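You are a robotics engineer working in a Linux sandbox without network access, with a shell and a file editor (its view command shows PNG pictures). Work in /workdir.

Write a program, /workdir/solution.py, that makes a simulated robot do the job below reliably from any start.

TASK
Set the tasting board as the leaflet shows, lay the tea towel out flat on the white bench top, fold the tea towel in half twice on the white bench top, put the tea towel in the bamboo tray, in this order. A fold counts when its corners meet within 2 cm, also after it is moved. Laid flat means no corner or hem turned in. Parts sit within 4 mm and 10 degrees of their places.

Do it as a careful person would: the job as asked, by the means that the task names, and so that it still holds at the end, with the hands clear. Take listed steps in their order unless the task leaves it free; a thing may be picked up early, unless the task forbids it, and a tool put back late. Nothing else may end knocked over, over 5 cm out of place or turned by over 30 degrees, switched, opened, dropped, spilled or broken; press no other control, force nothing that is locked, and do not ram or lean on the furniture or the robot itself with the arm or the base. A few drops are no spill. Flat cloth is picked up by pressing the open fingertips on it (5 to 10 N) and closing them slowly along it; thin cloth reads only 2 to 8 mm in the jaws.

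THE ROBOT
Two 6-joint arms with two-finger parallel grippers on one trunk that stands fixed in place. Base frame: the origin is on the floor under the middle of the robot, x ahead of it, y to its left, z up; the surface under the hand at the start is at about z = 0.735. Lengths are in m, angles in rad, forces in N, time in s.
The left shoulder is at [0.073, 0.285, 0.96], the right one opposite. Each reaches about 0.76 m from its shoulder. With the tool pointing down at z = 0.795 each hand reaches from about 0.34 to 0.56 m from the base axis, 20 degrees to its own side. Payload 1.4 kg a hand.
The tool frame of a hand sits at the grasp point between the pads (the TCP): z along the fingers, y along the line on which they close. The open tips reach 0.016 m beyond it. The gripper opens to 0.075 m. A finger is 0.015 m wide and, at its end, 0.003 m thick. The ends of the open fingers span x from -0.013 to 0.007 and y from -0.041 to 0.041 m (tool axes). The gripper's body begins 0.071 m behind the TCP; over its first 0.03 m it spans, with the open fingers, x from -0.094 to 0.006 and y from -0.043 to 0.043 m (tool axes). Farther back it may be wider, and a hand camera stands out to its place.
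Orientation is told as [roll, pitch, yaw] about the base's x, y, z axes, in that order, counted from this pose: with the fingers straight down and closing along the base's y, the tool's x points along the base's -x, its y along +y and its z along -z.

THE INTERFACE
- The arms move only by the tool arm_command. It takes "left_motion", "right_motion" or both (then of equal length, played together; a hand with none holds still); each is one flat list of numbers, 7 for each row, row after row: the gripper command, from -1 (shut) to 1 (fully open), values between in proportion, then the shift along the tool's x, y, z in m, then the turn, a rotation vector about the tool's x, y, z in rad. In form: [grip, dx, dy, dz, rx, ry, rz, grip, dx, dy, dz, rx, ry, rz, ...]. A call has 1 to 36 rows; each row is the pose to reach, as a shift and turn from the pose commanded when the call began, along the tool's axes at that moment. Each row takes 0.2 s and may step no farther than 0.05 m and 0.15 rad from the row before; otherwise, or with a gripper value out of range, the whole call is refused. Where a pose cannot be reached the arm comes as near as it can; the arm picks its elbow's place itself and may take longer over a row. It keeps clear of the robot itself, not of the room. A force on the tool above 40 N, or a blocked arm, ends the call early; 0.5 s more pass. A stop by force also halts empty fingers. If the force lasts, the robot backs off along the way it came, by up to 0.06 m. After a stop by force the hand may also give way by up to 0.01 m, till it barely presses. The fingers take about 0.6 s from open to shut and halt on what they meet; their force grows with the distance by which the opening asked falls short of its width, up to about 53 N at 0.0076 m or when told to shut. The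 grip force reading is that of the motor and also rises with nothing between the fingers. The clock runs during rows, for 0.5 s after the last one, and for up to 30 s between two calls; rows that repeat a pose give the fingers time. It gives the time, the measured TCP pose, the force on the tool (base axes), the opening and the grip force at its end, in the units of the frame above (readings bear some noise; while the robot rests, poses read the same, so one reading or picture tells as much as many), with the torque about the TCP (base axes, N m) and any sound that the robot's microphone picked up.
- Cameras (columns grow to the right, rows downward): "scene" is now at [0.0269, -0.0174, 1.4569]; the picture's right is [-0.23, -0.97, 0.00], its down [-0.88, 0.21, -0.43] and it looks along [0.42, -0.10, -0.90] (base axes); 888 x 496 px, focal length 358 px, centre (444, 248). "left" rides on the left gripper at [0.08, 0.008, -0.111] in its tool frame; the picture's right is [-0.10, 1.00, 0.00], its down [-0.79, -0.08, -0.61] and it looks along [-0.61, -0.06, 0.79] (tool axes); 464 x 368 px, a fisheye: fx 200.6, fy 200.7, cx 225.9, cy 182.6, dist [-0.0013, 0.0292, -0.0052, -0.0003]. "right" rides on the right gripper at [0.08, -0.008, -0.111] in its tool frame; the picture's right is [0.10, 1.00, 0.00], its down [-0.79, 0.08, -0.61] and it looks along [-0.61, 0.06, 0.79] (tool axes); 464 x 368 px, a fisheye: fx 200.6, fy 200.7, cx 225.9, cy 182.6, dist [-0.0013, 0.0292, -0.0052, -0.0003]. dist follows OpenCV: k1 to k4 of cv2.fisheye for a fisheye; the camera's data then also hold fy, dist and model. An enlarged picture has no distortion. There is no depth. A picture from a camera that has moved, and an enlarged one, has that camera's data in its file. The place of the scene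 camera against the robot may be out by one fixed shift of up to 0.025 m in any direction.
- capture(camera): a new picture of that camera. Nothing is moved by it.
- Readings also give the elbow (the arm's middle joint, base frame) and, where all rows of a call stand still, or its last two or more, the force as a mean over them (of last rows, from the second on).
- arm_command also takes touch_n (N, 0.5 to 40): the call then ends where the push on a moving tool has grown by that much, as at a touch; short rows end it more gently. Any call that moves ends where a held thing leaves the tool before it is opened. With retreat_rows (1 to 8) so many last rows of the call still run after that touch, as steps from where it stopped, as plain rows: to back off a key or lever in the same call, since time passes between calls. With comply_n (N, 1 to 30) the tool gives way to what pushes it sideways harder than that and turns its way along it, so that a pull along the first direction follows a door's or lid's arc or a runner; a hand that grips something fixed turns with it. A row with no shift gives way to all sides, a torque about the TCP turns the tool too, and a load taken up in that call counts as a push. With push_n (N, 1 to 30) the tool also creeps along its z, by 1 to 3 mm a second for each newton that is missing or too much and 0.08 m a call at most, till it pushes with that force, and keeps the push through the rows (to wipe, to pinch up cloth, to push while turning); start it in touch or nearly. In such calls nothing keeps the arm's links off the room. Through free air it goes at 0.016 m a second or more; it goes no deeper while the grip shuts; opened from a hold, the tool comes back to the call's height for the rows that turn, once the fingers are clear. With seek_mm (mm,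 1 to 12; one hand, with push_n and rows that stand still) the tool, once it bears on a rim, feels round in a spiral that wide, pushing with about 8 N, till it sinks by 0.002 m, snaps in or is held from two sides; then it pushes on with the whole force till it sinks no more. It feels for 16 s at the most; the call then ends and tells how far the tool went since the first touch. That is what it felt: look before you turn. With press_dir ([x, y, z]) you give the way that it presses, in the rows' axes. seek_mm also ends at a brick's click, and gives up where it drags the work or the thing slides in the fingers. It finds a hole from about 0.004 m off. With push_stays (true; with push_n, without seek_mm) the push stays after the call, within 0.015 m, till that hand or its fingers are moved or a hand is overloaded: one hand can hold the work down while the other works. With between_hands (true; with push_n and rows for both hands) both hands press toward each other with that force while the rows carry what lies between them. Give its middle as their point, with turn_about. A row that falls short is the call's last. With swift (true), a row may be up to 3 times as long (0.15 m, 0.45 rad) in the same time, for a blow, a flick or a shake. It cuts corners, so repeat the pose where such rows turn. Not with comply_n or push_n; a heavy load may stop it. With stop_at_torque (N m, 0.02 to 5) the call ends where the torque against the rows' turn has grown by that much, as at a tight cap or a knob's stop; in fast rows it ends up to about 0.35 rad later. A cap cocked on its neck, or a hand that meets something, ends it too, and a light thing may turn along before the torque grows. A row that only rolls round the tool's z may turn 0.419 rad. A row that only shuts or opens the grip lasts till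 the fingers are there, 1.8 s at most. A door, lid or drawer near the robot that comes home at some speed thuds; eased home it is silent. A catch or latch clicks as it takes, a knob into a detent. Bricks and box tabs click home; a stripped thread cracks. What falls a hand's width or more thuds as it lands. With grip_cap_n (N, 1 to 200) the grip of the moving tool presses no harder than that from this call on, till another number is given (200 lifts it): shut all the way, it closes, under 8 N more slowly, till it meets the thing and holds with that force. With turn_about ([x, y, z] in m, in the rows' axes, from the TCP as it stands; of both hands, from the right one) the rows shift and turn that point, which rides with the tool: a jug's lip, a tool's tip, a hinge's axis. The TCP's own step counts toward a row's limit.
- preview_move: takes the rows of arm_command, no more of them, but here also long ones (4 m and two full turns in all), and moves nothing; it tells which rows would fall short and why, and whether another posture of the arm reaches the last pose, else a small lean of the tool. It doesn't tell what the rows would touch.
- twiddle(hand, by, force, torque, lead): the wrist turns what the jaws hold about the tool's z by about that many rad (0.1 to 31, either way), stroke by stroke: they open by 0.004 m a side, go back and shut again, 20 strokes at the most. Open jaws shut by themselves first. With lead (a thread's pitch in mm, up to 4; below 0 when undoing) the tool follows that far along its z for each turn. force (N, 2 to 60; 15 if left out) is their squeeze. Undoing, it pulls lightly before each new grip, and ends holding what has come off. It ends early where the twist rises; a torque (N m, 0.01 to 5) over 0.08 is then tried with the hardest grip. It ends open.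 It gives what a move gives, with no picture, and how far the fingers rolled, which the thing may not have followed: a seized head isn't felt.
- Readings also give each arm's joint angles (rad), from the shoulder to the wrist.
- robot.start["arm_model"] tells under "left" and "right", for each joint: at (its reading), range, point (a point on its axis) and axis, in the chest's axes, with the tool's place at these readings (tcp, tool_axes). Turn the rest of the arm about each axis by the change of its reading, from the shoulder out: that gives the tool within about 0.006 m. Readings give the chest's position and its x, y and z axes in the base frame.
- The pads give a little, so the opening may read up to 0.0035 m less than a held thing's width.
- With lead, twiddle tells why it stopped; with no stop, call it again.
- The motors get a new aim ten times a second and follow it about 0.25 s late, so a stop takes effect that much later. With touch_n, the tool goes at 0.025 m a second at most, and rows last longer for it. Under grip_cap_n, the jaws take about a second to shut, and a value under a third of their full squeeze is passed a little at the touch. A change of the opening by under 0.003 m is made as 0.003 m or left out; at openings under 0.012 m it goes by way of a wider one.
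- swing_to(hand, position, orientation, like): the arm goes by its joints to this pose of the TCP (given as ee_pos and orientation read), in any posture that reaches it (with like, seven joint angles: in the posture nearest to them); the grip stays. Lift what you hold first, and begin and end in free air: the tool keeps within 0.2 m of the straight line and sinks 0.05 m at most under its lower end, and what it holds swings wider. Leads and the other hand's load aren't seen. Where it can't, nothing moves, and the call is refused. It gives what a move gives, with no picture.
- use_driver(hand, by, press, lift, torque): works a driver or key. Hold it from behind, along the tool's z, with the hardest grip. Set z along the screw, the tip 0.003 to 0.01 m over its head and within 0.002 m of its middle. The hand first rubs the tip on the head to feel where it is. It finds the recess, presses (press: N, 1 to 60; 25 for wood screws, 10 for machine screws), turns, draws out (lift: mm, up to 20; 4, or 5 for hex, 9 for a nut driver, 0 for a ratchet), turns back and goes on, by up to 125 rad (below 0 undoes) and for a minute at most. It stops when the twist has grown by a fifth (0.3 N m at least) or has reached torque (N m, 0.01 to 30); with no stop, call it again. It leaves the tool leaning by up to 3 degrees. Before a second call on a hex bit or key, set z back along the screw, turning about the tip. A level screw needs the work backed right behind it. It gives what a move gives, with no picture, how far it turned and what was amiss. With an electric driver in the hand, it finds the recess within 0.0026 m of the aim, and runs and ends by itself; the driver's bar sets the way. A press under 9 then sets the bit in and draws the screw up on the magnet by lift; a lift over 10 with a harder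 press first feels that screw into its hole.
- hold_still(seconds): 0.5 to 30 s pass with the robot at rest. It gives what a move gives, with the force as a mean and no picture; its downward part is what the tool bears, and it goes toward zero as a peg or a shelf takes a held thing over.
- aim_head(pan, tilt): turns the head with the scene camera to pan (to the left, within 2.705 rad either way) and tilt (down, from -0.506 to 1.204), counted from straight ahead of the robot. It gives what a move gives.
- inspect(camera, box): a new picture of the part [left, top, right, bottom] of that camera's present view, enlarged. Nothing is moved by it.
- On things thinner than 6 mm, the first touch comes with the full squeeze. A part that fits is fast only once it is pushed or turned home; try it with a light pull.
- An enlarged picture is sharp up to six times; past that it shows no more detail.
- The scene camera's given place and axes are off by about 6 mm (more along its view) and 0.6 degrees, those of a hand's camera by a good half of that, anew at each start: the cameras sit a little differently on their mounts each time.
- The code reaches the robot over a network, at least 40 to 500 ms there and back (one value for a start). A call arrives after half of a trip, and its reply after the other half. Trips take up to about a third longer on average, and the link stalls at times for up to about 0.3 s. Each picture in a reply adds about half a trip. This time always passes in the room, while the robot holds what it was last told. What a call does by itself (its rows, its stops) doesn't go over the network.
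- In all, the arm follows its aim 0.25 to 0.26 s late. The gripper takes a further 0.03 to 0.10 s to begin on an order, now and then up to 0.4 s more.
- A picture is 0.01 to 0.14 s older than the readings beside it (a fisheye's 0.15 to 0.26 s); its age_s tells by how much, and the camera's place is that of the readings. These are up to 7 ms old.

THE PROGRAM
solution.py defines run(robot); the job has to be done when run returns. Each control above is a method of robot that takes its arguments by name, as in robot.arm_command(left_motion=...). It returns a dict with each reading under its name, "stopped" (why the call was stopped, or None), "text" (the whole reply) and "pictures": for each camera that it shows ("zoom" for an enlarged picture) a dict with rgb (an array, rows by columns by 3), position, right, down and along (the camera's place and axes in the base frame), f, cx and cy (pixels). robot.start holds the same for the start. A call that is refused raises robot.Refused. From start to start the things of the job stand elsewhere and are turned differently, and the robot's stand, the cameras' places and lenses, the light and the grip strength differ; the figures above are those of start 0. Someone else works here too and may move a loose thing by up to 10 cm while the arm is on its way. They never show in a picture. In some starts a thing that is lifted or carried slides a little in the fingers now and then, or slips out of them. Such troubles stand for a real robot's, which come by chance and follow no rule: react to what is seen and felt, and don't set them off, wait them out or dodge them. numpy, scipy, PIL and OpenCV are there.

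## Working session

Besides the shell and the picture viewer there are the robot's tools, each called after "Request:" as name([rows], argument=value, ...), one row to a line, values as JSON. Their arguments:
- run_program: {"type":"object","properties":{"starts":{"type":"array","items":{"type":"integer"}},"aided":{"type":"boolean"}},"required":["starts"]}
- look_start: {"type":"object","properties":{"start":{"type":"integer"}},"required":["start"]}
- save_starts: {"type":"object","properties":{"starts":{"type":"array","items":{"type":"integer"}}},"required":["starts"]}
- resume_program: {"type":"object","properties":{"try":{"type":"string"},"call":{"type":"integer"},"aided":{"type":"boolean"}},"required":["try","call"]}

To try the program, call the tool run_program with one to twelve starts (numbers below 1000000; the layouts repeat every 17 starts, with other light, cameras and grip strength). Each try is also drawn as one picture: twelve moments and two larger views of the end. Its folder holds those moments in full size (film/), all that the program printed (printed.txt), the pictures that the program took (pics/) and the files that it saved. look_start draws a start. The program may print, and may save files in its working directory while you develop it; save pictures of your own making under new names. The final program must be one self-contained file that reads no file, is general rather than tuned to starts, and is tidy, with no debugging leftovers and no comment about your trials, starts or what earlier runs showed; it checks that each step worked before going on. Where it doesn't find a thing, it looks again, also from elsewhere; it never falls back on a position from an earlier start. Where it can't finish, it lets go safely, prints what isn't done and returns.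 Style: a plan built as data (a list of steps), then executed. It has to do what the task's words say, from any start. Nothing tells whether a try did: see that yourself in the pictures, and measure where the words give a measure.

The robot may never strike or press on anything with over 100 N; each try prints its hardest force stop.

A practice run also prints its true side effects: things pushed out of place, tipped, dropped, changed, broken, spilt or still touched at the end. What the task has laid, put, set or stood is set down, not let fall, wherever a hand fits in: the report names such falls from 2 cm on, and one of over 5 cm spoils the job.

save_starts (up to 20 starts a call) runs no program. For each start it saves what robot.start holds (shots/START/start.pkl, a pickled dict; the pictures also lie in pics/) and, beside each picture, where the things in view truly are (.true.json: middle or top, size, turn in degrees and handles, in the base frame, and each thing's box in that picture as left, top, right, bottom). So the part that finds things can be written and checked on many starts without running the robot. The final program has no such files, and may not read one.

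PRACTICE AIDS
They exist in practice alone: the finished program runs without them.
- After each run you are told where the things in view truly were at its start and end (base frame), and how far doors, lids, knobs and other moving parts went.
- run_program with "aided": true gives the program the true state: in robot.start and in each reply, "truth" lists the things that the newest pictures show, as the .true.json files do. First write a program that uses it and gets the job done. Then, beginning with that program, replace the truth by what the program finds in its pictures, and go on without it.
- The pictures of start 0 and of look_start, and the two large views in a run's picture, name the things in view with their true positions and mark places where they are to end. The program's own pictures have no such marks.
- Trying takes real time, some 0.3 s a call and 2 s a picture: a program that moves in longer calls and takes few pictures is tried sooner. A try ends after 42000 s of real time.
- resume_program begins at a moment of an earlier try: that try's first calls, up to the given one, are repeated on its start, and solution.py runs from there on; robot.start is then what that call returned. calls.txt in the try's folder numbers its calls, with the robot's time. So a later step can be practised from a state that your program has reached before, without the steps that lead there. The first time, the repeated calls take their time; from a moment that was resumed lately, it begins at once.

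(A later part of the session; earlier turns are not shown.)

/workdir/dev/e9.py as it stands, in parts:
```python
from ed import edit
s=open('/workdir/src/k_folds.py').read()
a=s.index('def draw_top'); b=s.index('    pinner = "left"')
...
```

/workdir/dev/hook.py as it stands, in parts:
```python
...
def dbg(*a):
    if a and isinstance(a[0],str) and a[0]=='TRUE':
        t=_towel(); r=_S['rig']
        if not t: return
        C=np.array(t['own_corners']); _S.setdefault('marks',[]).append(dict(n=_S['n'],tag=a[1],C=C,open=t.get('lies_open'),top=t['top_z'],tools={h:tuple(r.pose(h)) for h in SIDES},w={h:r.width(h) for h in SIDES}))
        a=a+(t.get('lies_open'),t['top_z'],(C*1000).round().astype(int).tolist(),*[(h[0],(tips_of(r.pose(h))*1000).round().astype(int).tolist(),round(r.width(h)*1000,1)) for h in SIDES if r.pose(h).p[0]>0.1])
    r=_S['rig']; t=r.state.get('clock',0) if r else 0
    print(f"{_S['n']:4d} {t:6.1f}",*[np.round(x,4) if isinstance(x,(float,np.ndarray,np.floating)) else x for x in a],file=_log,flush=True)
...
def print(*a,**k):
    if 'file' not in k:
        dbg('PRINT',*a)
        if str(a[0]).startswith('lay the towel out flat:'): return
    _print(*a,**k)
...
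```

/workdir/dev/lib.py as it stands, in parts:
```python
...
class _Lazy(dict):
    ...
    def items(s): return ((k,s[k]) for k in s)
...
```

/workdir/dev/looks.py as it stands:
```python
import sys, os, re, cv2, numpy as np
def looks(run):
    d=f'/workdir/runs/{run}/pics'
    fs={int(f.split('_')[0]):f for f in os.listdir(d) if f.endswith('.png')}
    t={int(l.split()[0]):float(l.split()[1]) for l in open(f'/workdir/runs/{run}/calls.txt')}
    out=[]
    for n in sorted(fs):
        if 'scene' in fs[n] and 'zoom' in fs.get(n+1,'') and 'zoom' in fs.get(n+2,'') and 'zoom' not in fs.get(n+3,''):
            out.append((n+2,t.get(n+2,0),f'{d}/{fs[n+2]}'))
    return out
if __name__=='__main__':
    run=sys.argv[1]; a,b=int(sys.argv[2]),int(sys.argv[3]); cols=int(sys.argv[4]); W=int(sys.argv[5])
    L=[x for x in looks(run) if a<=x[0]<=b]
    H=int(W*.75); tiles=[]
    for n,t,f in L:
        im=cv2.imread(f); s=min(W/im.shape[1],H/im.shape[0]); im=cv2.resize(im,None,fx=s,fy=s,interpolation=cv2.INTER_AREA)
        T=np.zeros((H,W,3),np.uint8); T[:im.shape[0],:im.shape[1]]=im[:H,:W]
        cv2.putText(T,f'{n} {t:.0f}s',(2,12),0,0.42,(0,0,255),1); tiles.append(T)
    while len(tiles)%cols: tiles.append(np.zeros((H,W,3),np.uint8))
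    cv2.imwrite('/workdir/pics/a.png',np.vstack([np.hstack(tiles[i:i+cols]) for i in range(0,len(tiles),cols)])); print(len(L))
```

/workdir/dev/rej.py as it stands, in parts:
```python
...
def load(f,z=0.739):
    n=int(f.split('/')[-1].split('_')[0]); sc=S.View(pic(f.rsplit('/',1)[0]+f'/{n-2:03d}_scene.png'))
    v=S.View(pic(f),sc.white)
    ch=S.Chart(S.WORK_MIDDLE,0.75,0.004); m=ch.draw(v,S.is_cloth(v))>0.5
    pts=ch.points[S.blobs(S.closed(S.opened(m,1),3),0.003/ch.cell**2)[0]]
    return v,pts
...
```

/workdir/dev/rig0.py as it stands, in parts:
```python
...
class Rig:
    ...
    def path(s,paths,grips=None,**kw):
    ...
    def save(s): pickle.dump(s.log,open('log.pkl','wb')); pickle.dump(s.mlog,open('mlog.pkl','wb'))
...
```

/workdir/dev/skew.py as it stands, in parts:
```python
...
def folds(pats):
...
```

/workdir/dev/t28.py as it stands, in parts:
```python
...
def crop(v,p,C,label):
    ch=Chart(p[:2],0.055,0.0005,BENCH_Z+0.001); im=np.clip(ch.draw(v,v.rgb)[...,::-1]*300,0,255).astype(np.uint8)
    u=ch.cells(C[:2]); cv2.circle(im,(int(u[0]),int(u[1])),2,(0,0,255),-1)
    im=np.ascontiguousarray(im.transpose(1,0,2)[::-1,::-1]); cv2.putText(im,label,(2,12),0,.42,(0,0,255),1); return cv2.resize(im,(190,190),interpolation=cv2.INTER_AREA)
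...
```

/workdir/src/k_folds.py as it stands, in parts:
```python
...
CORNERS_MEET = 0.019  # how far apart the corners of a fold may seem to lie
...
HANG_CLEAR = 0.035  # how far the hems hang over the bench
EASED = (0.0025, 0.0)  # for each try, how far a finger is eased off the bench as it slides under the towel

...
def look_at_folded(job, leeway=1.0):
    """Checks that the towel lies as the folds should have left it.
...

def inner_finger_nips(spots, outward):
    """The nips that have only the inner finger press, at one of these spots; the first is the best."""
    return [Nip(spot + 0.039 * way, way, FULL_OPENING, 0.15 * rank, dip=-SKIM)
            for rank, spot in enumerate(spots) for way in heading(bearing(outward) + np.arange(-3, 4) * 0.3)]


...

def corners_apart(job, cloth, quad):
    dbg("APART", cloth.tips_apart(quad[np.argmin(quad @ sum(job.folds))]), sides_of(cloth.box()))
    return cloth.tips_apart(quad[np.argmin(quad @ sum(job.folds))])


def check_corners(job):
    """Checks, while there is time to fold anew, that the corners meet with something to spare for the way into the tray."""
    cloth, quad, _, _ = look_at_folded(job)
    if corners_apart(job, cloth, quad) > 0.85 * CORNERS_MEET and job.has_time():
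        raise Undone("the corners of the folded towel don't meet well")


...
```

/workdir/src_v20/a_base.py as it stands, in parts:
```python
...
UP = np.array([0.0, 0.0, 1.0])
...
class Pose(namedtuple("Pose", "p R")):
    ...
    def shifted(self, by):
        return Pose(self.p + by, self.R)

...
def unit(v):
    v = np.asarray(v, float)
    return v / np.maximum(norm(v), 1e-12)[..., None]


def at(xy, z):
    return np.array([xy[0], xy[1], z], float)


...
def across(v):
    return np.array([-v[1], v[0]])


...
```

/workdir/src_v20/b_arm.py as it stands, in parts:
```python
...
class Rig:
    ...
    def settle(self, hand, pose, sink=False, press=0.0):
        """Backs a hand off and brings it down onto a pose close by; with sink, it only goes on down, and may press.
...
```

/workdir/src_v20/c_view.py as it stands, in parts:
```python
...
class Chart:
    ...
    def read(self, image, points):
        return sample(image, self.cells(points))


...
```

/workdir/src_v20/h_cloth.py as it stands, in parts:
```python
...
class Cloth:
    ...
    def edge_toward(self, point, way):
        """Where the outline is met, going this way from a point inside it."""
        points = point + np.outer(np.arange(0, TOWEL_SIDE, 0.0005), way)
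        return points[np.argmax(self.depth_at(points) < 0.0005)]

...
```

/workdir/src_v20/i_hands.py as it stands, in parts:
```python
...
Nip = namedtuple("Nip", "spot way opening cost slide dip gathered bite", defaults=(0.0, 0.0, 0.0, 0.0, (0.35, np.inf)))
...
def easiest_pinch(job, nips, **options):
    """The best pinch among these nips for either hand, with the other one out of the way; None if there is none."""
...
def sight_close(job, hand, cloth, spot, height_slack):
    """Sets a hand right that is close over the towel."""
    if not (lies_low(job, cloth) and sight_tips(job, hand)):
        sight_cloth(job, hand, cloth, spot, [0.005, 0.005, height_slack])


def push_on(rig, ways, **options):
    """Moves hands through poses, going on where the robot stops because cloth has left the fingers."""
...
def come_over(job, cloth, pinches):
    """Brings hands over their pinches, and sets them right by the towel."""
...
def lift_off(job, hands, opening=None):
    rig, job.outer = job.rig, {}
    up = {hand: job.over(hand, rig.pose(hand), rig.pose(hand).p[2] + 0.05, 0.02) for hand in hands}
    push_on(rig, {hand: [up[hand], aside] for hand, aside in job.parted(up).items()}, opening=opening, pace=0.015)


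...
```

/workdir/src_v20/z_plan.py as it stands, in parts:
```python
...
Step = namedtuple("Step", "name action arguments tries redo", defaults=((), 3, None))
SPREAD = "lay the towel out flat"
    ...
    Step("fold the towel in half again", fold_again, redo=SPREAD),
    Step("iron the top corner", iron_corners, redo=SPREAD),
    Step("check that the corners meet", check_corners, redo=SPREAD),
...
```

```bash
cd /workdir; grep -E "ROLL|TRUE|seen" runs/090_start270/dbg.txt | cut -c1-200; ls runs/090_start270/pics | grep png | tr '\n' ' '; python3 - <<'E'
from PIL import Image
import glob,re
P=sorted(glob.glob('runs/090_start270/pics/*.png'))
hand=[p for p in P if 'right' in p or 'left' in p]
zs=[]
for i,p in enumerate(P):
    if 'scene' in p:
        j=i+1
        while j<len(P) and 'zoom' in P[j]: j+=1
        zs.append(P[j-1])
f=zs[-4:]+hand[:8]; print(f)
W=464;H=368
out=Image.new('RGB',(4*W,3*H))
for k,n in enumerate(f):
    i=Image.open(n).convert('RGB')
    if 'zoom' in n: i=i.crop((131,0,757,496))
    s=W/i.size[0]; out.paste(i.resize((W,int(i.size[1]*s)),Image.LANCZOS),((k%4)*W,(k//4)*H))
out.save('pics/a.png')
E
```

```text
  18  863.8 TRUE look 0.28 0.76 [[429, -138, 740], [454, -118, 740], [452, -118, 739], [445, -122, 738]]
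  22  874.5 cloth seen right [-4.501  2.689 -0.989] [-0.804  2.358 -1.374] 0.8898
  22  874.5 ROLL right [ 0.306 -0.106] [ 0.999 -0.037] [ 0.  0. -1.]
  24  876.1 tip seen right [0.5 3.5 0. ] 0.6864 [3.103 0.205 1.059]
  26  877.5 cloth seen right [-3.89  -0.992  0.27 ] [ 0.     0.    -0.893] 0.6863
  27  879.5 TRUE above 0.28 0.76 [[429, -138, 740], [454, -118, 740], [452, -118, 739], [445, -122, 738]] ('r', [291, -107, 761], 29.4)
  28  882.4 TRUE flat 0.28 0.76 [[429, -138, 740], [454, -118, 740], [452, -118, 739], [445, -122, 738]] ('r', [319, -108, 737], 29.4)
  37  891.7 TRUE look 0.28 0.76 [[429, -138, 740], [454, -118, 740], [452, -118, 739], [445, -122, 738]]
  41  900.2 cloth seen right [-4.465  2.333 -0.969] [-0.994  2.316 -1.284] 0.8906
  41  900.2 ROLL right [ 0.306 -0.105] [ 0.999 -0.037] [ 0.  0. -1.]
  43  901.7 tip seen right [1. 3. 0.] 0.7222 [ 3.588 -0.142  0.962]
  44  903.8 TRUE above 0.28 0.76 [[429, -138, 740], [454, -118, 740], [452, -118, 739], [445, -122, 738]] ('r', [301, -106, 761], 29.4)
  45  906.4 TRUE flat 0.27 0.76 [[432, -137, 740], [456, -117, 740], [454, -117, 739], [447, -121, 738]] ('r', [326, -107, 737], 29.4)
  54  915.8 TRUE look 0.28 0.76 [[432, -137, 740], [456, -117, 740], [454, -117, 739], [447, -121, 738]]
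  58  927.0 cloth seen right [-1.408 -2.98  -5.979] [ 0.644 -0.378  0.093] 0.5537
  60  928.4 tip seen right [-4.  -2.5  0. ] 0.9845 [-2.224  1.097  5.94 ]
  61  930.5 TRUE above 0.28 0.76 [[432, -137, 740], [456, -117, 740], [454, -117, 739], [447, -121, 738]] ('r', [427, -28, 766], 29.4)
  62  932.6 TRUE half 0.28 0.753 [[436, -134, 741], [457, -116, 740], [454, -117, 739], [447, -121, 738]] ('r', [429, -8, 749], 29.4)
  63  934.2 TRUE flat 0.27 0.748 [[443, -125, 743], [457, -115, 740], [455, -115, 739], [448, -119, 738]] ('r', [430, 1, 742], 29.4)
  68  943.4 TRUE look 0.27 0.754 [[443, -125, 743], [457, -115, 740], [455, -115, 739], [448, -119, 738]]
697_zoom.png 711_scene.png 712_zoom.png 713_scene.png 714_zoom.png 715_zoom.png 720_right.png 722_zoom.png 724_right.png 728_right.png 731_right.png 733_scene.png 734_zoom.png 735_zoom.png 740_right.png 742_zoom.png 746_right.png 749_right.png 751_scene.png 752_zoom.png 753_zoom.png 758_right.png 760_zoom.png 766_scene.png 767_zoom.png 768_zoom.png ['runs/090_start270/pics/715_zoom.png', 'runs/090_start270/pics/735_zoom.png', 'runs/090_start270/pics/753_zoom.png', 'runs/090_start270/pics/768_zoom.png', 'runs/090_start270/pics/720_right.png', 'runs/090_start270/pics/724_right.png', 'runs/090_start270/pics/728_right.png', 'runs/090_start270/pics/731_right.png', 'runs/090_start270/pics/740_right.png', 'runs/090_start270/pics/746_right.png', 'runs/090_start270/pics/749_right.png', 'runs/090_start270/pics/758_right.png']
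```

View /workdir/pics/a.png

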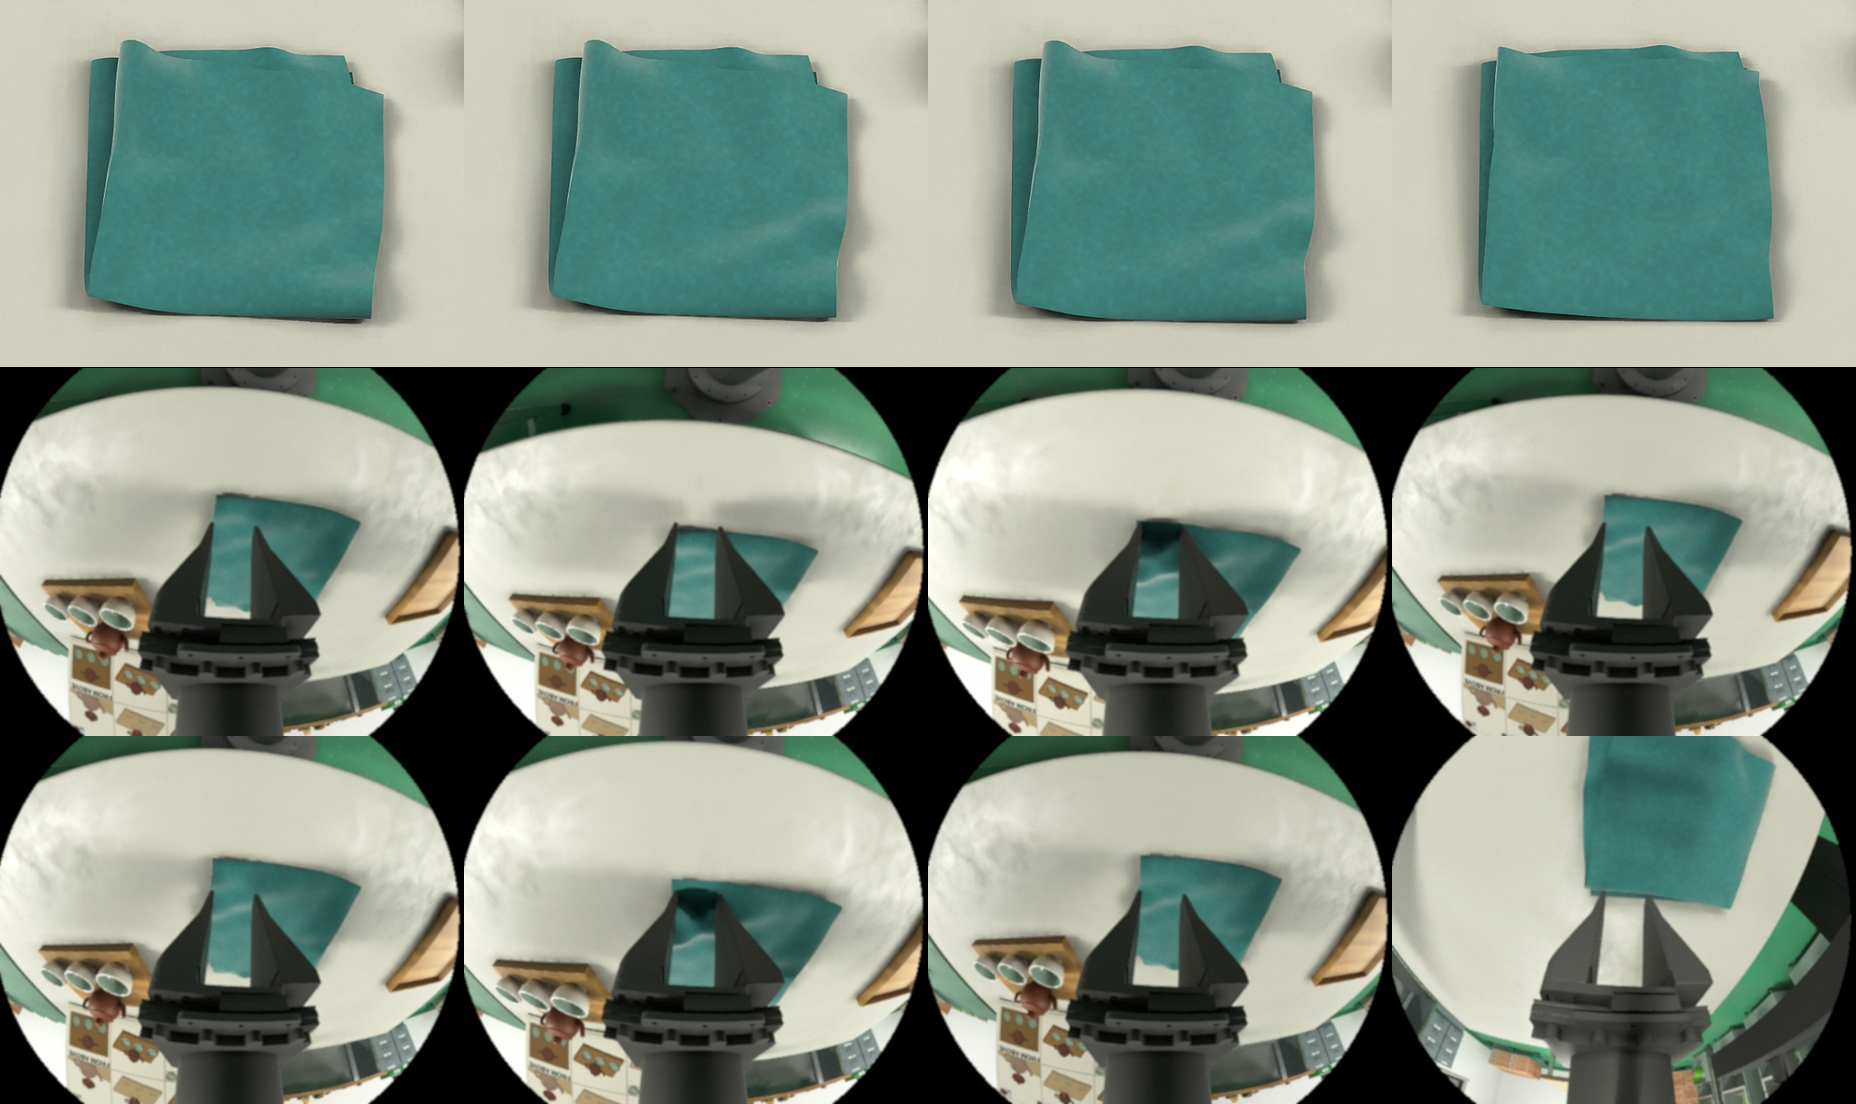

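```bash
cd /workdir/dev; python3 - <<'E'
import re
p='/workdir/src/k_folds.py'; s=open(p).read()
a=s.index('def inner_finger_nips'); b=s.index('def corners_apart')
s=s[:a]+'''def stroke_down(job, cloth, spot, way):
    """Brings the fingertips down on a spot at a slant, going this way, which rolls over a crease that stands up there."""
    rig = job.rig
    for hand, each in (easiest_pinch(job, [Nip(spot, across(way), 0.03)]) or {}).items():
        back = each.tool.shifted(at(-SLANT * way, 0))
        come_over(job, cloth, {hand: each._replace(tool=back)})
        push_on(rig, {hand: [back.shifted(SLANT * UP)]}, pace=0.012)
        sight_close(job, hand, cloth, spot, 0.002)
        rig.settle(hand, back.shifted(SLANT * UP))
        dbg("TRUE", "above")
        push_on(rig, {hand: [each.tool.shifted(0.003 * UP)]}, pace=0.004, then_press=6.0)
        dbg("TRUE", "flat")
        lift_off(job, [hand])


def square_top(job):
    """Turns the top layer back onto the others, where the fold has left it short and swung aside.

    The length that it lacks stands in the last crease; rolling that over frees it, and the first crease draws it out."""
    for leeway in (2.0, 1.5):
        cloth, quad, _, out = look_at_folded(job, leeway)
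        ahead, aside = -out, across(out) * -np.sign(across(out) @ job.folds[0])
        low, top = (cloth.line[np.argmax(cloth.line @ (a + 0.4 * b))] for a, b in ((ahead, aside), (aside, ahead)))
        dbg("ASKEW", (low - top) @ unit(ahead - aside), (low - top) @ ahead, (low - top) @ aside)
        if not ASKEW < (low - top) @ unit(ahead - aside) < 1.25 * leeway * CORNERS_MEET:
            return
        loose_end = quad[np.argmax(quad @ (aside + out))] - 0.022 * aside + 0.03 * ahead
        stroke_down(job, cloth, cloth.edge_toward(loose_end, out) + 0.015 * ahead, ahead)
        stroke_down(job, cloth, cloth.edge_toward(cloth.middle + 0.04 * ahead, -aside) + 0.008 * aside, -aside)


'''+s[b:]
s=s.replace('''EASED = (''','''ASKEW = 0.014  # how far the top layer may be swung aside and be left so
SLANT = 0.027  # how far back and how high a slanting stroke begins
EASED = (''',1).replace('0.85 * CORNERS_MEET and','0.95 * CORNERS_MEET and')
open(p,'w').write(s)
p='/workdir/src/z_plan.py'; s=open(p).read()
s=s.replace('''    Step("iron the top corner"''','''    Step("square the top layer", square_top, redo=SPREAD),
    Step("iron the top corner"''')
open(p,'w').write(s)
E
python3 build.py final; cat rej3.py; timeout 100 python3 rej3.py 5 380 299:3326,4101,768,2145 308:1259,2035 301:922 302:5649 304:860 305:1949,936 307:2185 309:1689 298:2277,4873,5735 300:4145,6693 303:4552,6273
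```

```text
3091 lines
import sys; sys.path.insert(0,'/workdir/dev')
from rej2 import *
cols=int(sys.argv[1]); W=int(sys.argv[2])
T=[tile(int(a.split(':')[0]),int(n),W) for a in sys.argv[3:] for n in a.split(':')[1].split(',')]
while len(T)%cols: T.append(np.zeros_like(T[0]))
cv2.imwrite('/workdir/pics/a.png',np.vstack([np.hstack(T[i:i+cols]) for i in range(0,len(T),cols)]))
```

View /workdir/pics/a.png

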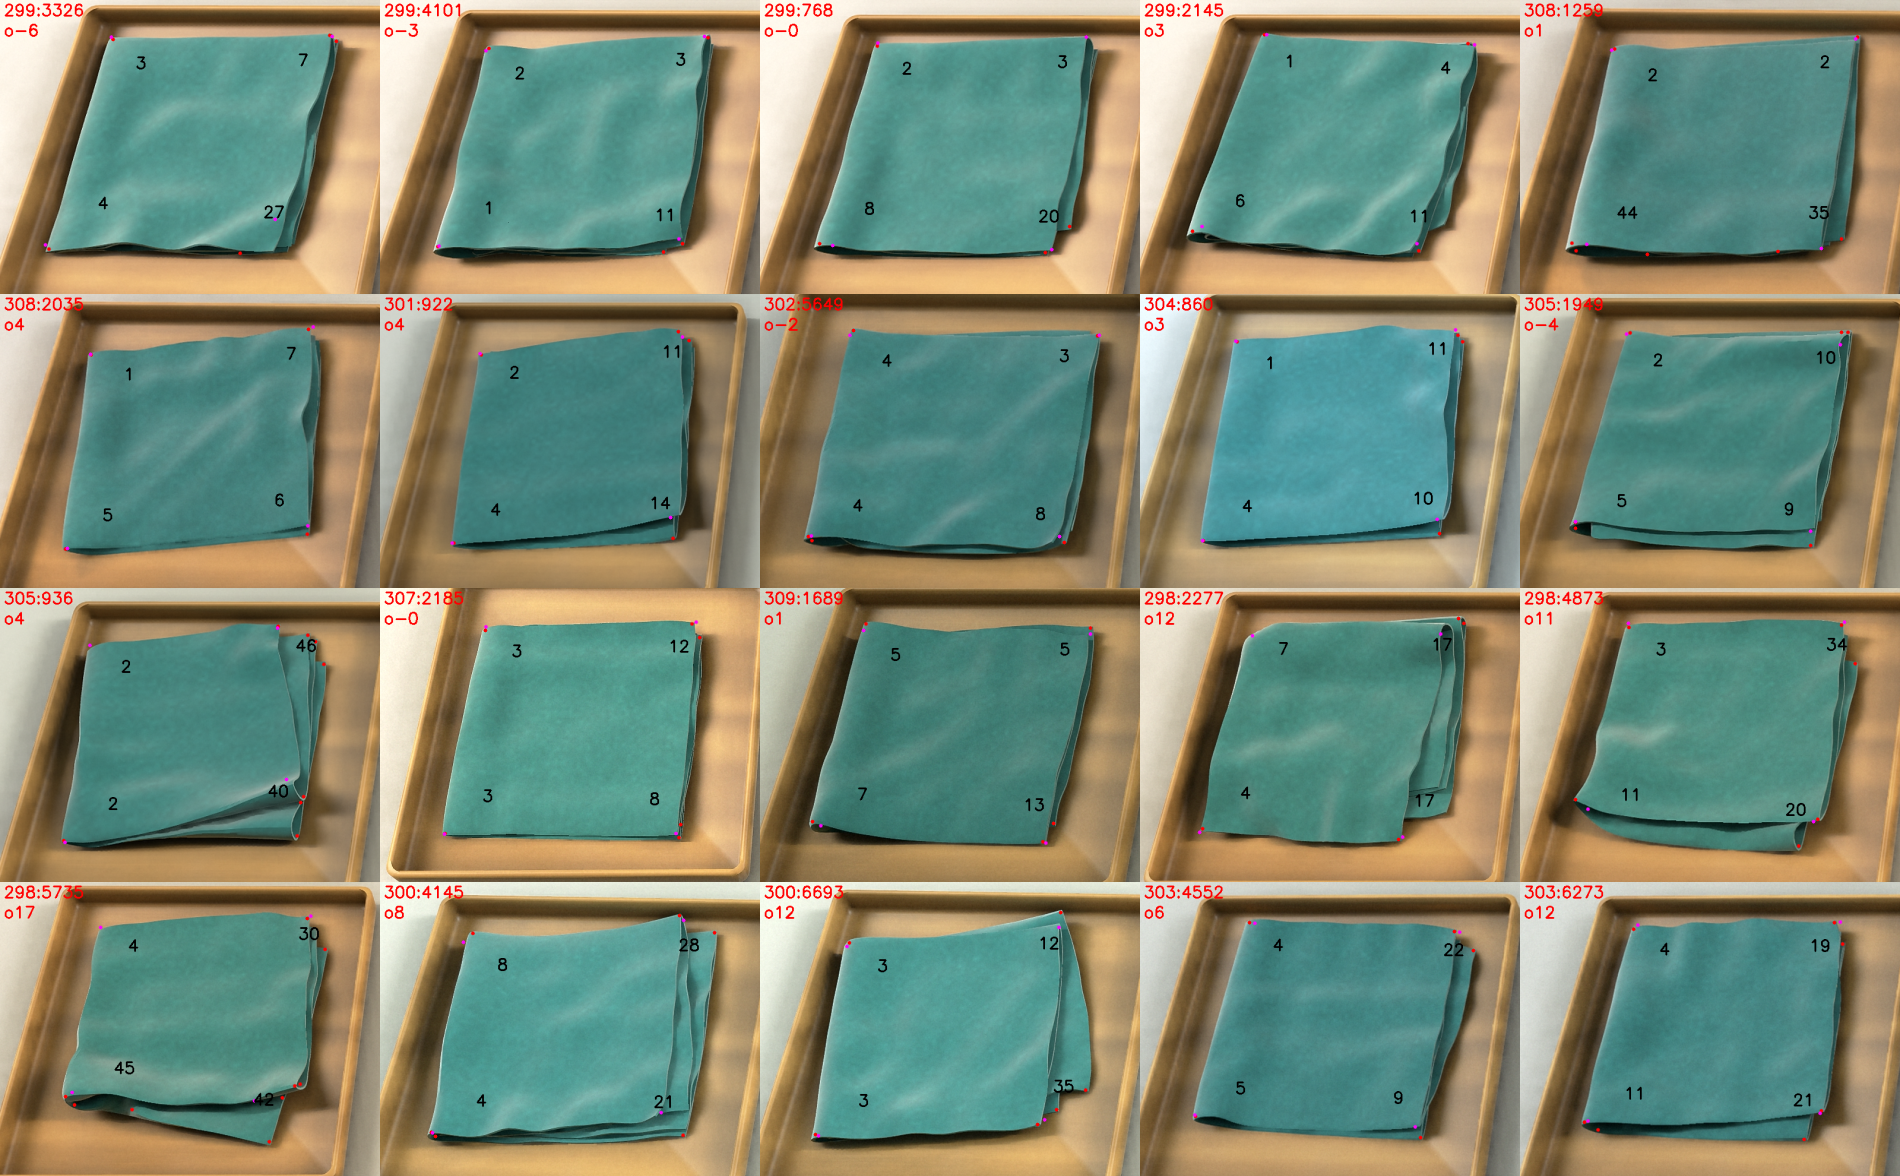

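```bash
cd /workdir/dev; cat > skew5.py <<'E'
import pickle,glob,sys,numpy as np
n=np.linalg.norm
for p in sorted(sum((glob.glob(f'/workdir/runs/{r}_*/marks.pkl') for r in sys.argv[1:]),[])):
    M=pickle.load(open(p,'rb'))
    for i,m in enumerate(M):
        if m['tag']=='down' and i+5<len(M) and M[i+1]['tag']=='round':
            g=max([k for k in range(i) if M[k]['tag']=='gathered'] or [0])
            looks=[x for x in M[g:i] if x['tag']=='look']
            sp=lambda C:n(C[:,None]-C,axis=2).max()*1e3
            a=np.array(M[i+3]['tools']['left'][0])-np.array(m['tools']['left'][0]); a[2]=0; a/=n(a); b=np.array([a[1],-a[0],0]); b*=np.sign(b@(m['C'].mean(0)-m['tools']['left'][0]))
            o=np.argsort(m['C'][:,2]); s=p.split('/')[-2][:3]+p.split('/')[-2][-4:]+' %5d '%m['n']+' '.join('%2.0f'%sp(x['C']) for x in looks).ljust(24)
            nxt=[x for x in M[i:] if x['tag']=='look'][:1]
            for x in [m,M[i+3],M[i+4]]+nxt:
                E=(x['C'][o]-x['C'][o[0]])*1e3; s+=' |'+x['tag'][:2]+' '+' '.join('%3.0f,%3.0f'%(e@b,e@a) for e in E[1:])+' =%2.0f'%sp(x['C'])
            print(s,'w%.1f'%(M[i+4]['w']['left']*1e3))
E
timeout 60 python3 skew5.py 066 067 068 069 070 071 072 081; cat rej2.py pairs.py
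```

```text
066t250   646 21 21 26 25 25           |do  -9,  9  -1,  6  14, -1 =25 |ro  -9,  9  -1,  5  15, -1 =26 |pi -10,  9  -2,  6  14, -0 =26 |lo  -9,  5  -6,  2   1,-13 =21 w29.7
066t256   891 17 17 15 14 14           |do  -6, 13  -3, 11  -0, 12 =14 |ro  -7, 12  -4, 11  -1, 12 =14 |pi  -7, 12  -4, 11  -1, 12 =14 |lo  -6, 11  -5, 10  13,-16 =33 w30.4
068t250   153 11 11 13 13 13           |do  -6, 11   0,  8   5,  7 =13 |ro  -6, 11   0,  8   4,  7 =13 |sh  -6, 11   1,  8   5,  5 =13 |lo  -5,  7   1,  2   3,  0 =10 w4.9
072t262   795 19 19 19 19 19           |do  -9, 10   6,  8   9,  5 =19 |ro  -8, 10   6,  8   9,  5 =18 |sh  -8, 10   5,  3   8, -4 =22 |lo  -8,  8   2, -2   3,-28 =38 w1.8
072t262  1292 13 13 13 13 13           |do   9, -9   7,  1  11,  0 =13 |ro   9, -9   8,  1  11,  0 =13 |sh   9, -9   7,  0   9, -4 =13 |lo   7, -3   6,  0   7, -5 = 9 w4.6
072t264  1298 16 16 16 14 14           |do  -7,  8  -3,  7   3, -0 =14 |ro  -8,  9  -4,  9   2,  1 =14 |sh  -8,  8  -4,  8   1, -4 =17 |lo  -8,  4  -7,  4  -4,-11 =17 w2.7
072t264  2043 21 21 15 14 14           |do  -4,  4 -11,  5  -7,  7 =14 |ro  -4,  4 -11,  5  -7,  7 =14 |sh  -5,  3 -10,  4  -7,  6 =14 |lo  -4,  2 -10,  3  -8,  4 =14 w4.8
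072t264  2962 12 12 14 15 15           |do   2, -4   3, -2  11, -2 =15 |ro   1, -5   3, -3  11, -3 =15 |sh   2, -5   4, -4  12, -9 =17 |lo   2,  1   6, -6  19,-10 =22 w3.6
072t265   981 30 30 28 27 27           |do   5,  0   2, -8 -17, 10 =27 |ro   4,  1   1, -8 -18, 11 =27 |sh   5,  0   2, -8 -17, 11 =27 w8.1
072t266  1816 14 14 14 13 13           |do  -2, 10  -4, 12  -0, 12 =13 |ro  -1, 10  -3, 12   2, 12 =13 |sh  -1, 10  -3,  8   1,  7 =10 |lo  -3,  9  -3, -6   0, -7 =17 w8.4
072t267  1216 31 31 31 31 31           |do  23,-21  24,-14  18, -6 =31 |ro  23,-22  24,-14  17, -6 =32 |sh  23,-21  23,-14  16, -9 =31 |lo  20,-14  20,-12  15, -9 =24 w3.7
072t267  2197 16 16 17 17 17           |do  -2,  8  11,  7  14,  3 =17 |ro  -2,  8  11,  7  14,  3 =17 |sh  -2,  8  12,  7  14,  0 =18 |lo  -1,  1  12,  1  12, -4 =15 w2.1
072t269   952 24 24 28 29 29           |do  -7,  9  -0, 10  20, -2 =29 |ro  -6,  9  -0, 10  20, -2 =28 |sh  -6, 10   1, 11  21,-18 =39 w2.7
072t270   717 30 30 29 28 28           |do -15, 10 -18, 18 -19, 21 =28 |ro -15, 10 -18, 19 -18, 22 =28 |sh -15, 10 -18, 19 -18, 22 =28 |lo -15, 10 -18, 18 -19, 21 =28 w0.0
072t270   742 30 30 29 28 28 28        |do -14, 10 -18, 18 -19, 21 =28 |ro -14, 10 -18, 18 -19, 21 =28 |sh -14, 10 -18, 18 -19, 21 =28 |lo -14, 10 -19, 18 -19, 21 =28 w0.0
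072t270   767 30 30 29 28 28 28 28     |do -14, 10 -19, 18 -19, 21 =28 |ro -14, 10 -18, 19 -18, 22 =28 |sh -14, 10 -18, 19 -18, 22 =28 |lo -14, 11 -18, 20 -18, 23 =29 w0.0
072t270   792 30 30 29 28 28 28 28 29  |do -14, 11 -17, 21 -17, 24 =29 |ro -14, 11 -17, 21 -17, 24 =29 |sh -14, 11 -17, 21 -17, 24 =29 |lo -14, 11 -17, 21 -18, 23 =29 w0.0
072t270  1200 28 28 26 26 26 26        |do   6,-10   4, 16  12,  3 =26 |ro   7,-11   5, 15  13,  3 =26 |sh   7,-12   5, 14  13,  2 =26 |lo   6,-11   5, 14  13,  2 =26 w0.0
072t270  1225 28 28 26 26 26 26 26     |do   8,-10   2, 15  12,  4 =26 |ro   8,-10   3, 16  12,  4 =27 |sh   8,-10   3, 15  12,  2 =26 |lo   7, -0   1, 16   5,  6 =18 w2.2
072t270  2618 15 15 15 14 14           |do  -2,-10  -7,  2   4,  1 =14 |ro  -2,-10  -7,  2   4,  1 =14 |sh  -2,-10  -6,  2   4, -1 =13 |lo  -1, -4  -5,  2   4, -4 =13 w4.2
072t271  1515 24 24 24 24 24           |do  14,-13  22, -5  14, -4 =24 |ro  13,-14  22, -7  14, -5 =25 |sh  13,-14  21, -8  14, -5 =24 |lo  13, -7  18, -8  14, -5 =20 w3.1
072t272  3024 52 52 45 45 45           |do -35, 29  -8,  5 -11, 17 =45 |ro -35, 29  -8,  5 -11, 16 =45 |sh -35, 28  -5, -2  -7,  9 =45 w8.6
081t275  1142 17 17 16 16 17 17        |do   5,-14  -1, -2   4,  2 =17 |ro   5,-15  -1, -3   4,  1 =17 |sh   5,-15  -0, -6   5, -4 =16 |lo   2, -6  -0,-11   2, -4 =11 w4.6
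081t276  1149 22 22 20 20 19 19        |do -11, -0 -15,  8 -16, 10 =19 |ro -11,  1 -15,  9 -16, 10 =19 |sh -11,  1 -16,  8 -16, 10 =19 |lo -11,  1 -16,  8 -16, 10 =19 w0.0
081t276  1174 22 22 20 20 19 19 19     |do -11,  1 -16,  8 -16, 10 =19 |ro -10,  0 -15,  8 -16, 10 =19 |sh  -9,  2 -14, 10 -14, 12 =19 |lo  -9,  3 -14, 10 -15, 12 =19 w0.0
081t276  1199 22 22 20 20 19 19 19 19  |do  -9,  3 -14, 10 -15, 12 =19 |ro  -9,  2 -14,  9 -15, 11 =19 |sh  -9,  2 -13, 10 -14, 11 =18 |lo  -9,  2 -13, 10 -14, 11 =18 w0.0
081t276  1224 22 22 20 20 19 19 19 19 18 |do  -9,  3 -12, 12 -12, 13 =18 |ro  -9,  3 -12, 12 -12, 14 =19 |sh  -9,  4 -12, 13 -12, 15 =19 |lo  -8,  4 -11, 13 -12, 15 =19 w0.0
081t277   896 13 13 16 16 14 14        |do  -9,  6   1,  8   4,  7 =14 |ro  -9,  6   1,  8   4,  7 =14 |sh -10,  6   0,  7   2,  5 =13 |lo  -9,  6   1,  4   1,  2 =13 w3.2
081t277  1848 16 16 13 13 12 12        |do  -5,  6  -7, 10  -7,  9 =12 |ro  -5,  7  -7, 11  -7, 10 =13 |sh  -4,  6  -6, 11  -6,  3 =13 |lo  -4,  2  -8,  8  -6, -0 =11 w4.2
081t278  2098 11 11 10 10 10 10        |do  -4,  5  -1,  5   2,  6 =10 |ro  -4,  5  -1,  5   2,  6 =10 |sh  -4,  5  -1,  5   0,  3 =10 |lo  -5,  2  -1,  1  -2, -1 =10 w3.6
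081t284  1275 30 30 34 34 33 33        |do  -9,  6  -6, 10  20,-10 =33 |ro  -8,  6  -6, 10  21,-10 =34 |sh  -8,  6  -5, 11  17,-11 =32 |lo  -8,  8  -7, 10   6,-15 =29 w3.1
081t284  1872 14 14 16 16 16 16        |do  -9,  9  -0,  7   3,  7 =16 |ro  -9,  9   1,  7   4,  7 =17 |sh  -8,  8  -0,  5   1,  3 =14 |lo  -5,  3   2,  0   1, -3 =14 w5.2
081t286  1601 26 26 26 26 25 25        |do -16, 19 -11, 18  -8, 15 =25 |ro -16, 19 -11, 17  -8, 15 =25 |sh -17, 18 -12, 16  -9, 15 =24 |lo -12, 13  -7, 11  -5,  8 =18 w2.9
import sys; sys.path.insert(0,'/workdir/dev')
from rej import *
def tile(s,n,W=480):
    f=f'/workdir/runs/083_start{s}/pics/{n:03d}_zoom.png'; v,pts=load(f); c=S.Cloth(v,pts,0.739); q=c.quad()
    im=cv2.imread(f); top=c.top_layer()
    P=lambda p: tuple(np.round(v.project(S.at(p,0.739))).astype(int).tolist())
    for k in q:
        tips=c.line[c.turns(3,5)]; tm=top[np.argmin(S.norm(top-k))]+0.004*S.unit(k-c.middle)
        for t in tips[S.norm(tips-k)<0.045]: cv2.circle(im,P(t),3,(0,0,255),-1)
        cv2.circle(im,P(tm),3,(255,0,255),-1)
        cv2.putText(im,f'{1e3*c.tips_apart(k):.0f}',P(k+0.3*(c.middle-k)),0,0.9,(0,0,0),2)
    sides=S.sides_of(q); over=(np.sort(S.sides_of(c.box()))-0.146).max()-0.007
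    cv2.putText(im,f'{s}:{n}',(130,26),0,0.9,(0,0,255),2); cv2.putText(im,f'o{1e3*over:.0f}',(130,60),0,0.9,(0,0,255),2)
    im=im[:,124:764]; return cv2.resize(im,None,fx=W/640,fy=W/640,interpolation=cv2.INTER_AREA)
if __name__=='__main__':
    T=[tile(*map(int,a.split(':'))) for a in sys.argv[1:]]
    while len(T)%4: T.append(np.zeros_like(T[0]))
    cv2.imwrite('/workdir/pics/a.png',np.vstack([np.hstack(T[i:i+4]) for i in range(0,len(T),4)]))
from looks import *
T=[]
for a in sys.argv[1:]:
    s,ns=a.split(':'); L=looks(f'083_start{s}')
    for n in map(int,ns.split(',')):
        i=[k for k,x in enumerate(L) if x[0]==n][0]
        for m,t,f in (L[i-4],L[i-1],L[i]):
            im=cv2.resize(cv2.imread(f)[:,144:744],(316,261),interpolation=cv2.INTER_AREA); cv2.putText(im,f'{s}:{m}',(2,14),0,.5,(0,0,255),1); T.append(im)
while len(T)%6: T.append(0*T[0])
cv2.imwrite('/workdir/pics/a.png',np.vstack([np.hstack(T[i:i+6]) for i in range(0,len(T),6)]))
```

```bash
cd /workdir/dev; grep -n -B1 -A4 "teal" ../src/c_view.py | head -60; grep -n -A16 "def blocks" ../src/f_world.py; cat rej.py | head -20; cat > rej4.py <<'E'
import sys; sys.path.insert(0,'/workdir/dev')
from rej import *
T=[]
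for a in '299:3326,4101,2145 308:1259 302:5649 298:2277 300:4145 303:4552'.split():
  s=a.split(':')[0]
  for n in map(int,a.split(':')[1].split(',')):
    v,pts=load(f'/workdir/runs/083_start{s}/pics/{n:03d}_zoom.png')
    t=v.teal/np.median(v.teal[v.teal>0.05]); im=cv2.applyColorMap(np.clip((t+1.5)/3*255,0,255).astype(np.uint8),cv2.COLORMAP_JET)
    for lv,col in((0.4,(0,0,0)),(-0.15,(255,255,255))):
        cs,_=cv2.findContours((cv2.GaussianBlur(t,(0,0),1)>lv).astype(np.uint8),cv2.RETR_LIST,cv2.CHAIN_APPROX_NONE); cv2.drawContours(im,cs,-1,col,1)
    T.append(im[30:470,220:720])
cv2.imwrite('/workdir/pics/a.png',np.vstack([np.hstack(T[i:i+4]) for i in range(0,len(T),4)]))
E
python3 rej4.py
```

```text
24-        off_hue = cv2.blur(g - b, (3, 3))
25:        self.teal = (g - r - np.maximum(3 * off_hue, -off_hue)) / total
26-
27-    def bench_colour(self):
28-        """The colour of the bright, nearly grey part of the picture."""
29-        px = cv2.blur(self.rgb, (3, 3))[::3, ::3].reshape(-1, 3)
60:    def blocks(self, without=None, tray_open=False):
61-        blocks = [*ROBOT_BLOCKS, Block(self.board, BOARD_HALF, 0.0, BOARD_Z)]
62-        if self.leaflet:
63-            blocks.append(self.leaflet)
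64-        if self.tray and tray_open:
65-            wall = upright([TRAY_HALF[0] - 0.004, 0, 0])
66-            blocks += [Block(self.tray @ upright([0, 0, 0], side * np.pi / 2) @ wall, np.array([0.004, TRAY_HALF[1]]), 0.0,
67-                             TRAY_RIM_Z) for side in range(4)]
68-        elif self.tray:
69-            blocks.append(Block(self.tray, TRAY_HALF, 0.0, TRAY_RIM_Z))
70-        return blocks + [block for part in self.on_board() + self.loose if part is not without
71-                         for block in part_blocks(part)]
72-
73-    def on_board(self):
74-        return [Part(seat.kind, self.board @ self.placed[seat.name]) for seat in SEATS if seat.name in self.placed]
75-
76-    def in_open(self, point, margin):
import sys, json, pickle, importlib.util, cv2, numpy as np
sys.path.insert(0,'/workdir/dev'); from looks import looks
spec=importlib.util.spec_from_file_location('S','/workdir/solution.py'); S=importlib.util.module_from_spec(spec); spec.loader.exec_module(S)
def pic(f):
    d=json.load(open(f[:-4]+'.json')); d['rgb']=cv2.imread(f)[...,::-1]; return d
def load(f,z=0.739):
    n=int(f.split('/')[-1].split('_')[0]); sc=S.View(pic(f.rsplit('/',1)[0]+f'/{n-2:03d}_scene.png'))
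    v=S.View(pic(f),sc.white)
    ch=S.Chart(S.WORK_MIDDLE,0.75,0.004); m=ch.draw(v,S.is_cloth(v))>0.5
    pts=ch.points[S.blobs(S.closed(S.opened(m,1),3),0.003/ch.cell**2)[0]]
    return v,pts
if __name__=='__main__':
    out={}
    for s in sys.argv[2:]:
        rows=[]
        for n,t,f in looks(f'083_start{s}'):
            im=cv2.imread(f,cv2.IMREAD_REDUCED_COLOR_4).astype(int); d=json.load(open(f[:-4]+'.json'))
            m=(im[...,1]-im[...,2])>0.08*im.sum(-1); ys,xs=np.nonzero(m)
            if len(xs)<50: continue
            R=np.array([d['right'],d['down'],d['along']]); r=np.c_[(xs*4+2-d['cx'])/d['f'],(ys*4+2-d['cy'])/d['f'],np.ones(len(xs))]@R
```

View /workdir/pics/a.png

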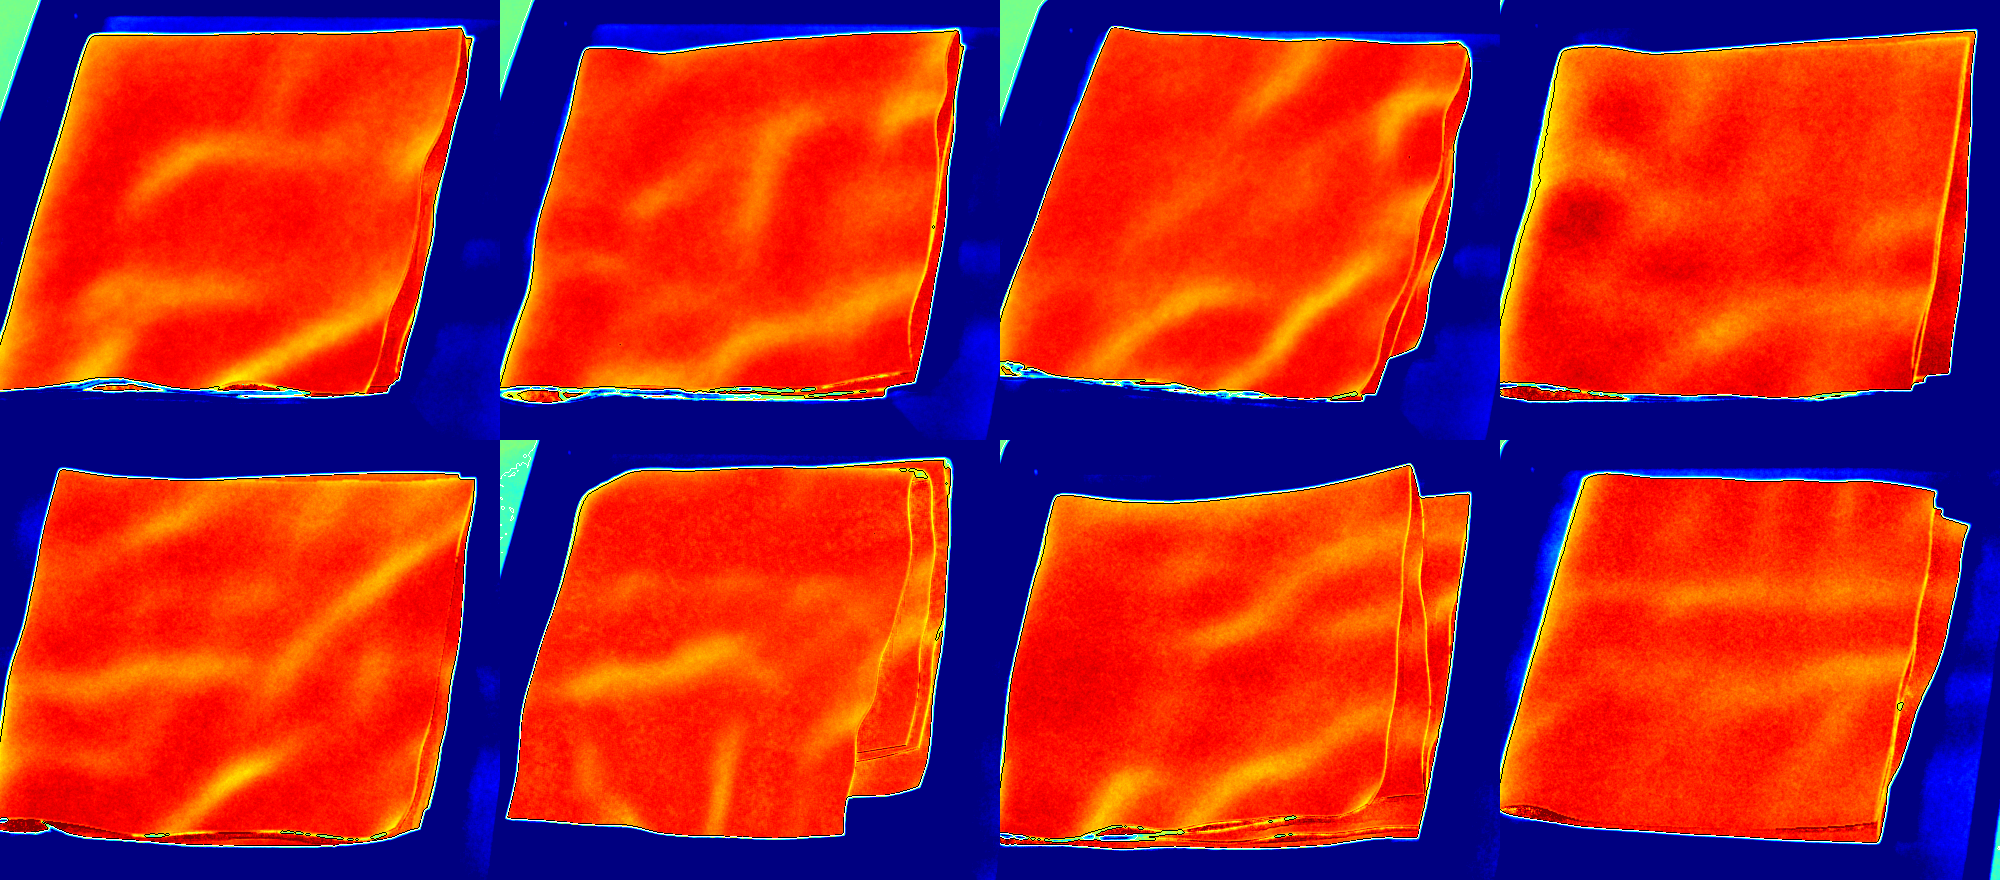

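```bash
cd /workdir/dev; cat t76.py; ls -la folded72.pkl tips2.pkl tips.pkl folded.pkl; grep -l "folded72" *.py; cat t72.py | head -30; ls /workdir/data | tr '\n' ' ' | tail -c 700
```

```text
from lib import *
from skew import folds
for name,q in folds(sys.argv[1:]):
    e=views(name)[q['look']['n']]; v=view_of(e); C=q['look']['C']
    T={h:np.array(q['pressed']['tools'][h][0]) for h in SIDES}; h=min(T,key=lambda h:norm(T[h][:2]-q['pressed']['C'].mean(0)[:2])); L=q['laid']
    aside=unit((L['tools'][h][0]-L['tools'][OTHER[h]][0])[:2]); ahead=across(aside)*np.sign(across(aside)[0])
    ch=Chart(C.mean(0)[:2],0.25,0.004); m=blobs(ch.draw(v,is_cloth(v))>0.5,100)[0]; cloth=Cloth(v,ch.points[m],0.739)
    low, top = (cloth.line[np.argmax(cloth.line @ (a + 0.4 * b))] for a, b in ((ahead, aside), (aside, ahead)))
    print('%3.0f'%(norm(C[:,None]-C).max()*1e3),name[-3:],q['look']['n'],'askew %3.0f (%3.0f %3.0f) top %2.0f'%tuple(1e3*np.array([(low - top) @ unit(ahead - aside),(low-top)@ahead,(low-top)@aside,norm(cloth.top_layer() - top).min()])))
-rw-r--r-- 1 agent agent  84439659 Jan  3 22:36 folded.pkl
-rw-r--r-- 1 agent agent  75085371 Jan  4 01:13 folded72.pkl
-rw-r--r-- 1 agent agent 102915225 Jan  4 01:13 tips.pkl
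-rw-r--r-- 1 agent agent  71985842 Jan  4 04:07 tips2.pkl
y5.py
from lib import *
import time
for run in sys.argv[1:]:
  V=views(run+'*'); d=glob.glob(f'../runs/{run}*')[0]; out=[]
  for l in open(d+'/dbg.txt'):
    m=re.match(r' *(\d+) +[\d.]+ tip seen (\w+) \[(.*?)\] ([-\d.]+)',l)
    if not m: continue
    e=V[int(m[1])]; h=m[2]; v=view_of(e); T=Pose(*e['tools'][h]); cl=min([T(c) for c in finger_clouds(e['state'][h+'_gripper_width']-.002)],key=lambda c:norm(c[0]-v.pose.p)); old=np.array(m[3].split(),float)/1e3
    body=T(list(itertools.product((-0.094, 0.006), (-0.043, 0.043), (-0.071, -0.1)))); t=time.time()
    R=[find_fingertip(v,[cl,body],old+at(0.012*heading(a),0)) for a in (0,1.57,3.14,4.7)]
    out.append(f"{m[1]}:{m[4][:4]}>{R[0][1]:.2f} {max(norm(r[0]-old) for r in R)*1e3:.1f}")
  print(run,*out[::2],(time.time()-t)/4,sep=' | ')
6_start250 066_start251 066_start252 066_start253 066_start254 066_start255 066_start256 066_start257 066_start258 066_start259 066_start260 066_start261 067_start250 068_start250 069_start250 070_start250 072_start262 072_start263 072_start264 072_start265 072_start266 072_start267 072_start268 072_start269 072_start270 072_start271 072_start272 072_start273 073_start270 074_start270 075_start270 076_start270 077_start270 078_start270 079_start270 080_start270 081_start274 081_start275 081_start276 081_start277 081_start278 081_start279 081_start281 081_start282 081_start283 081_start284 081_start285 081_start286 085_start270 086_start270 087_start270 088_start270 089_start270 090_start270 
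```

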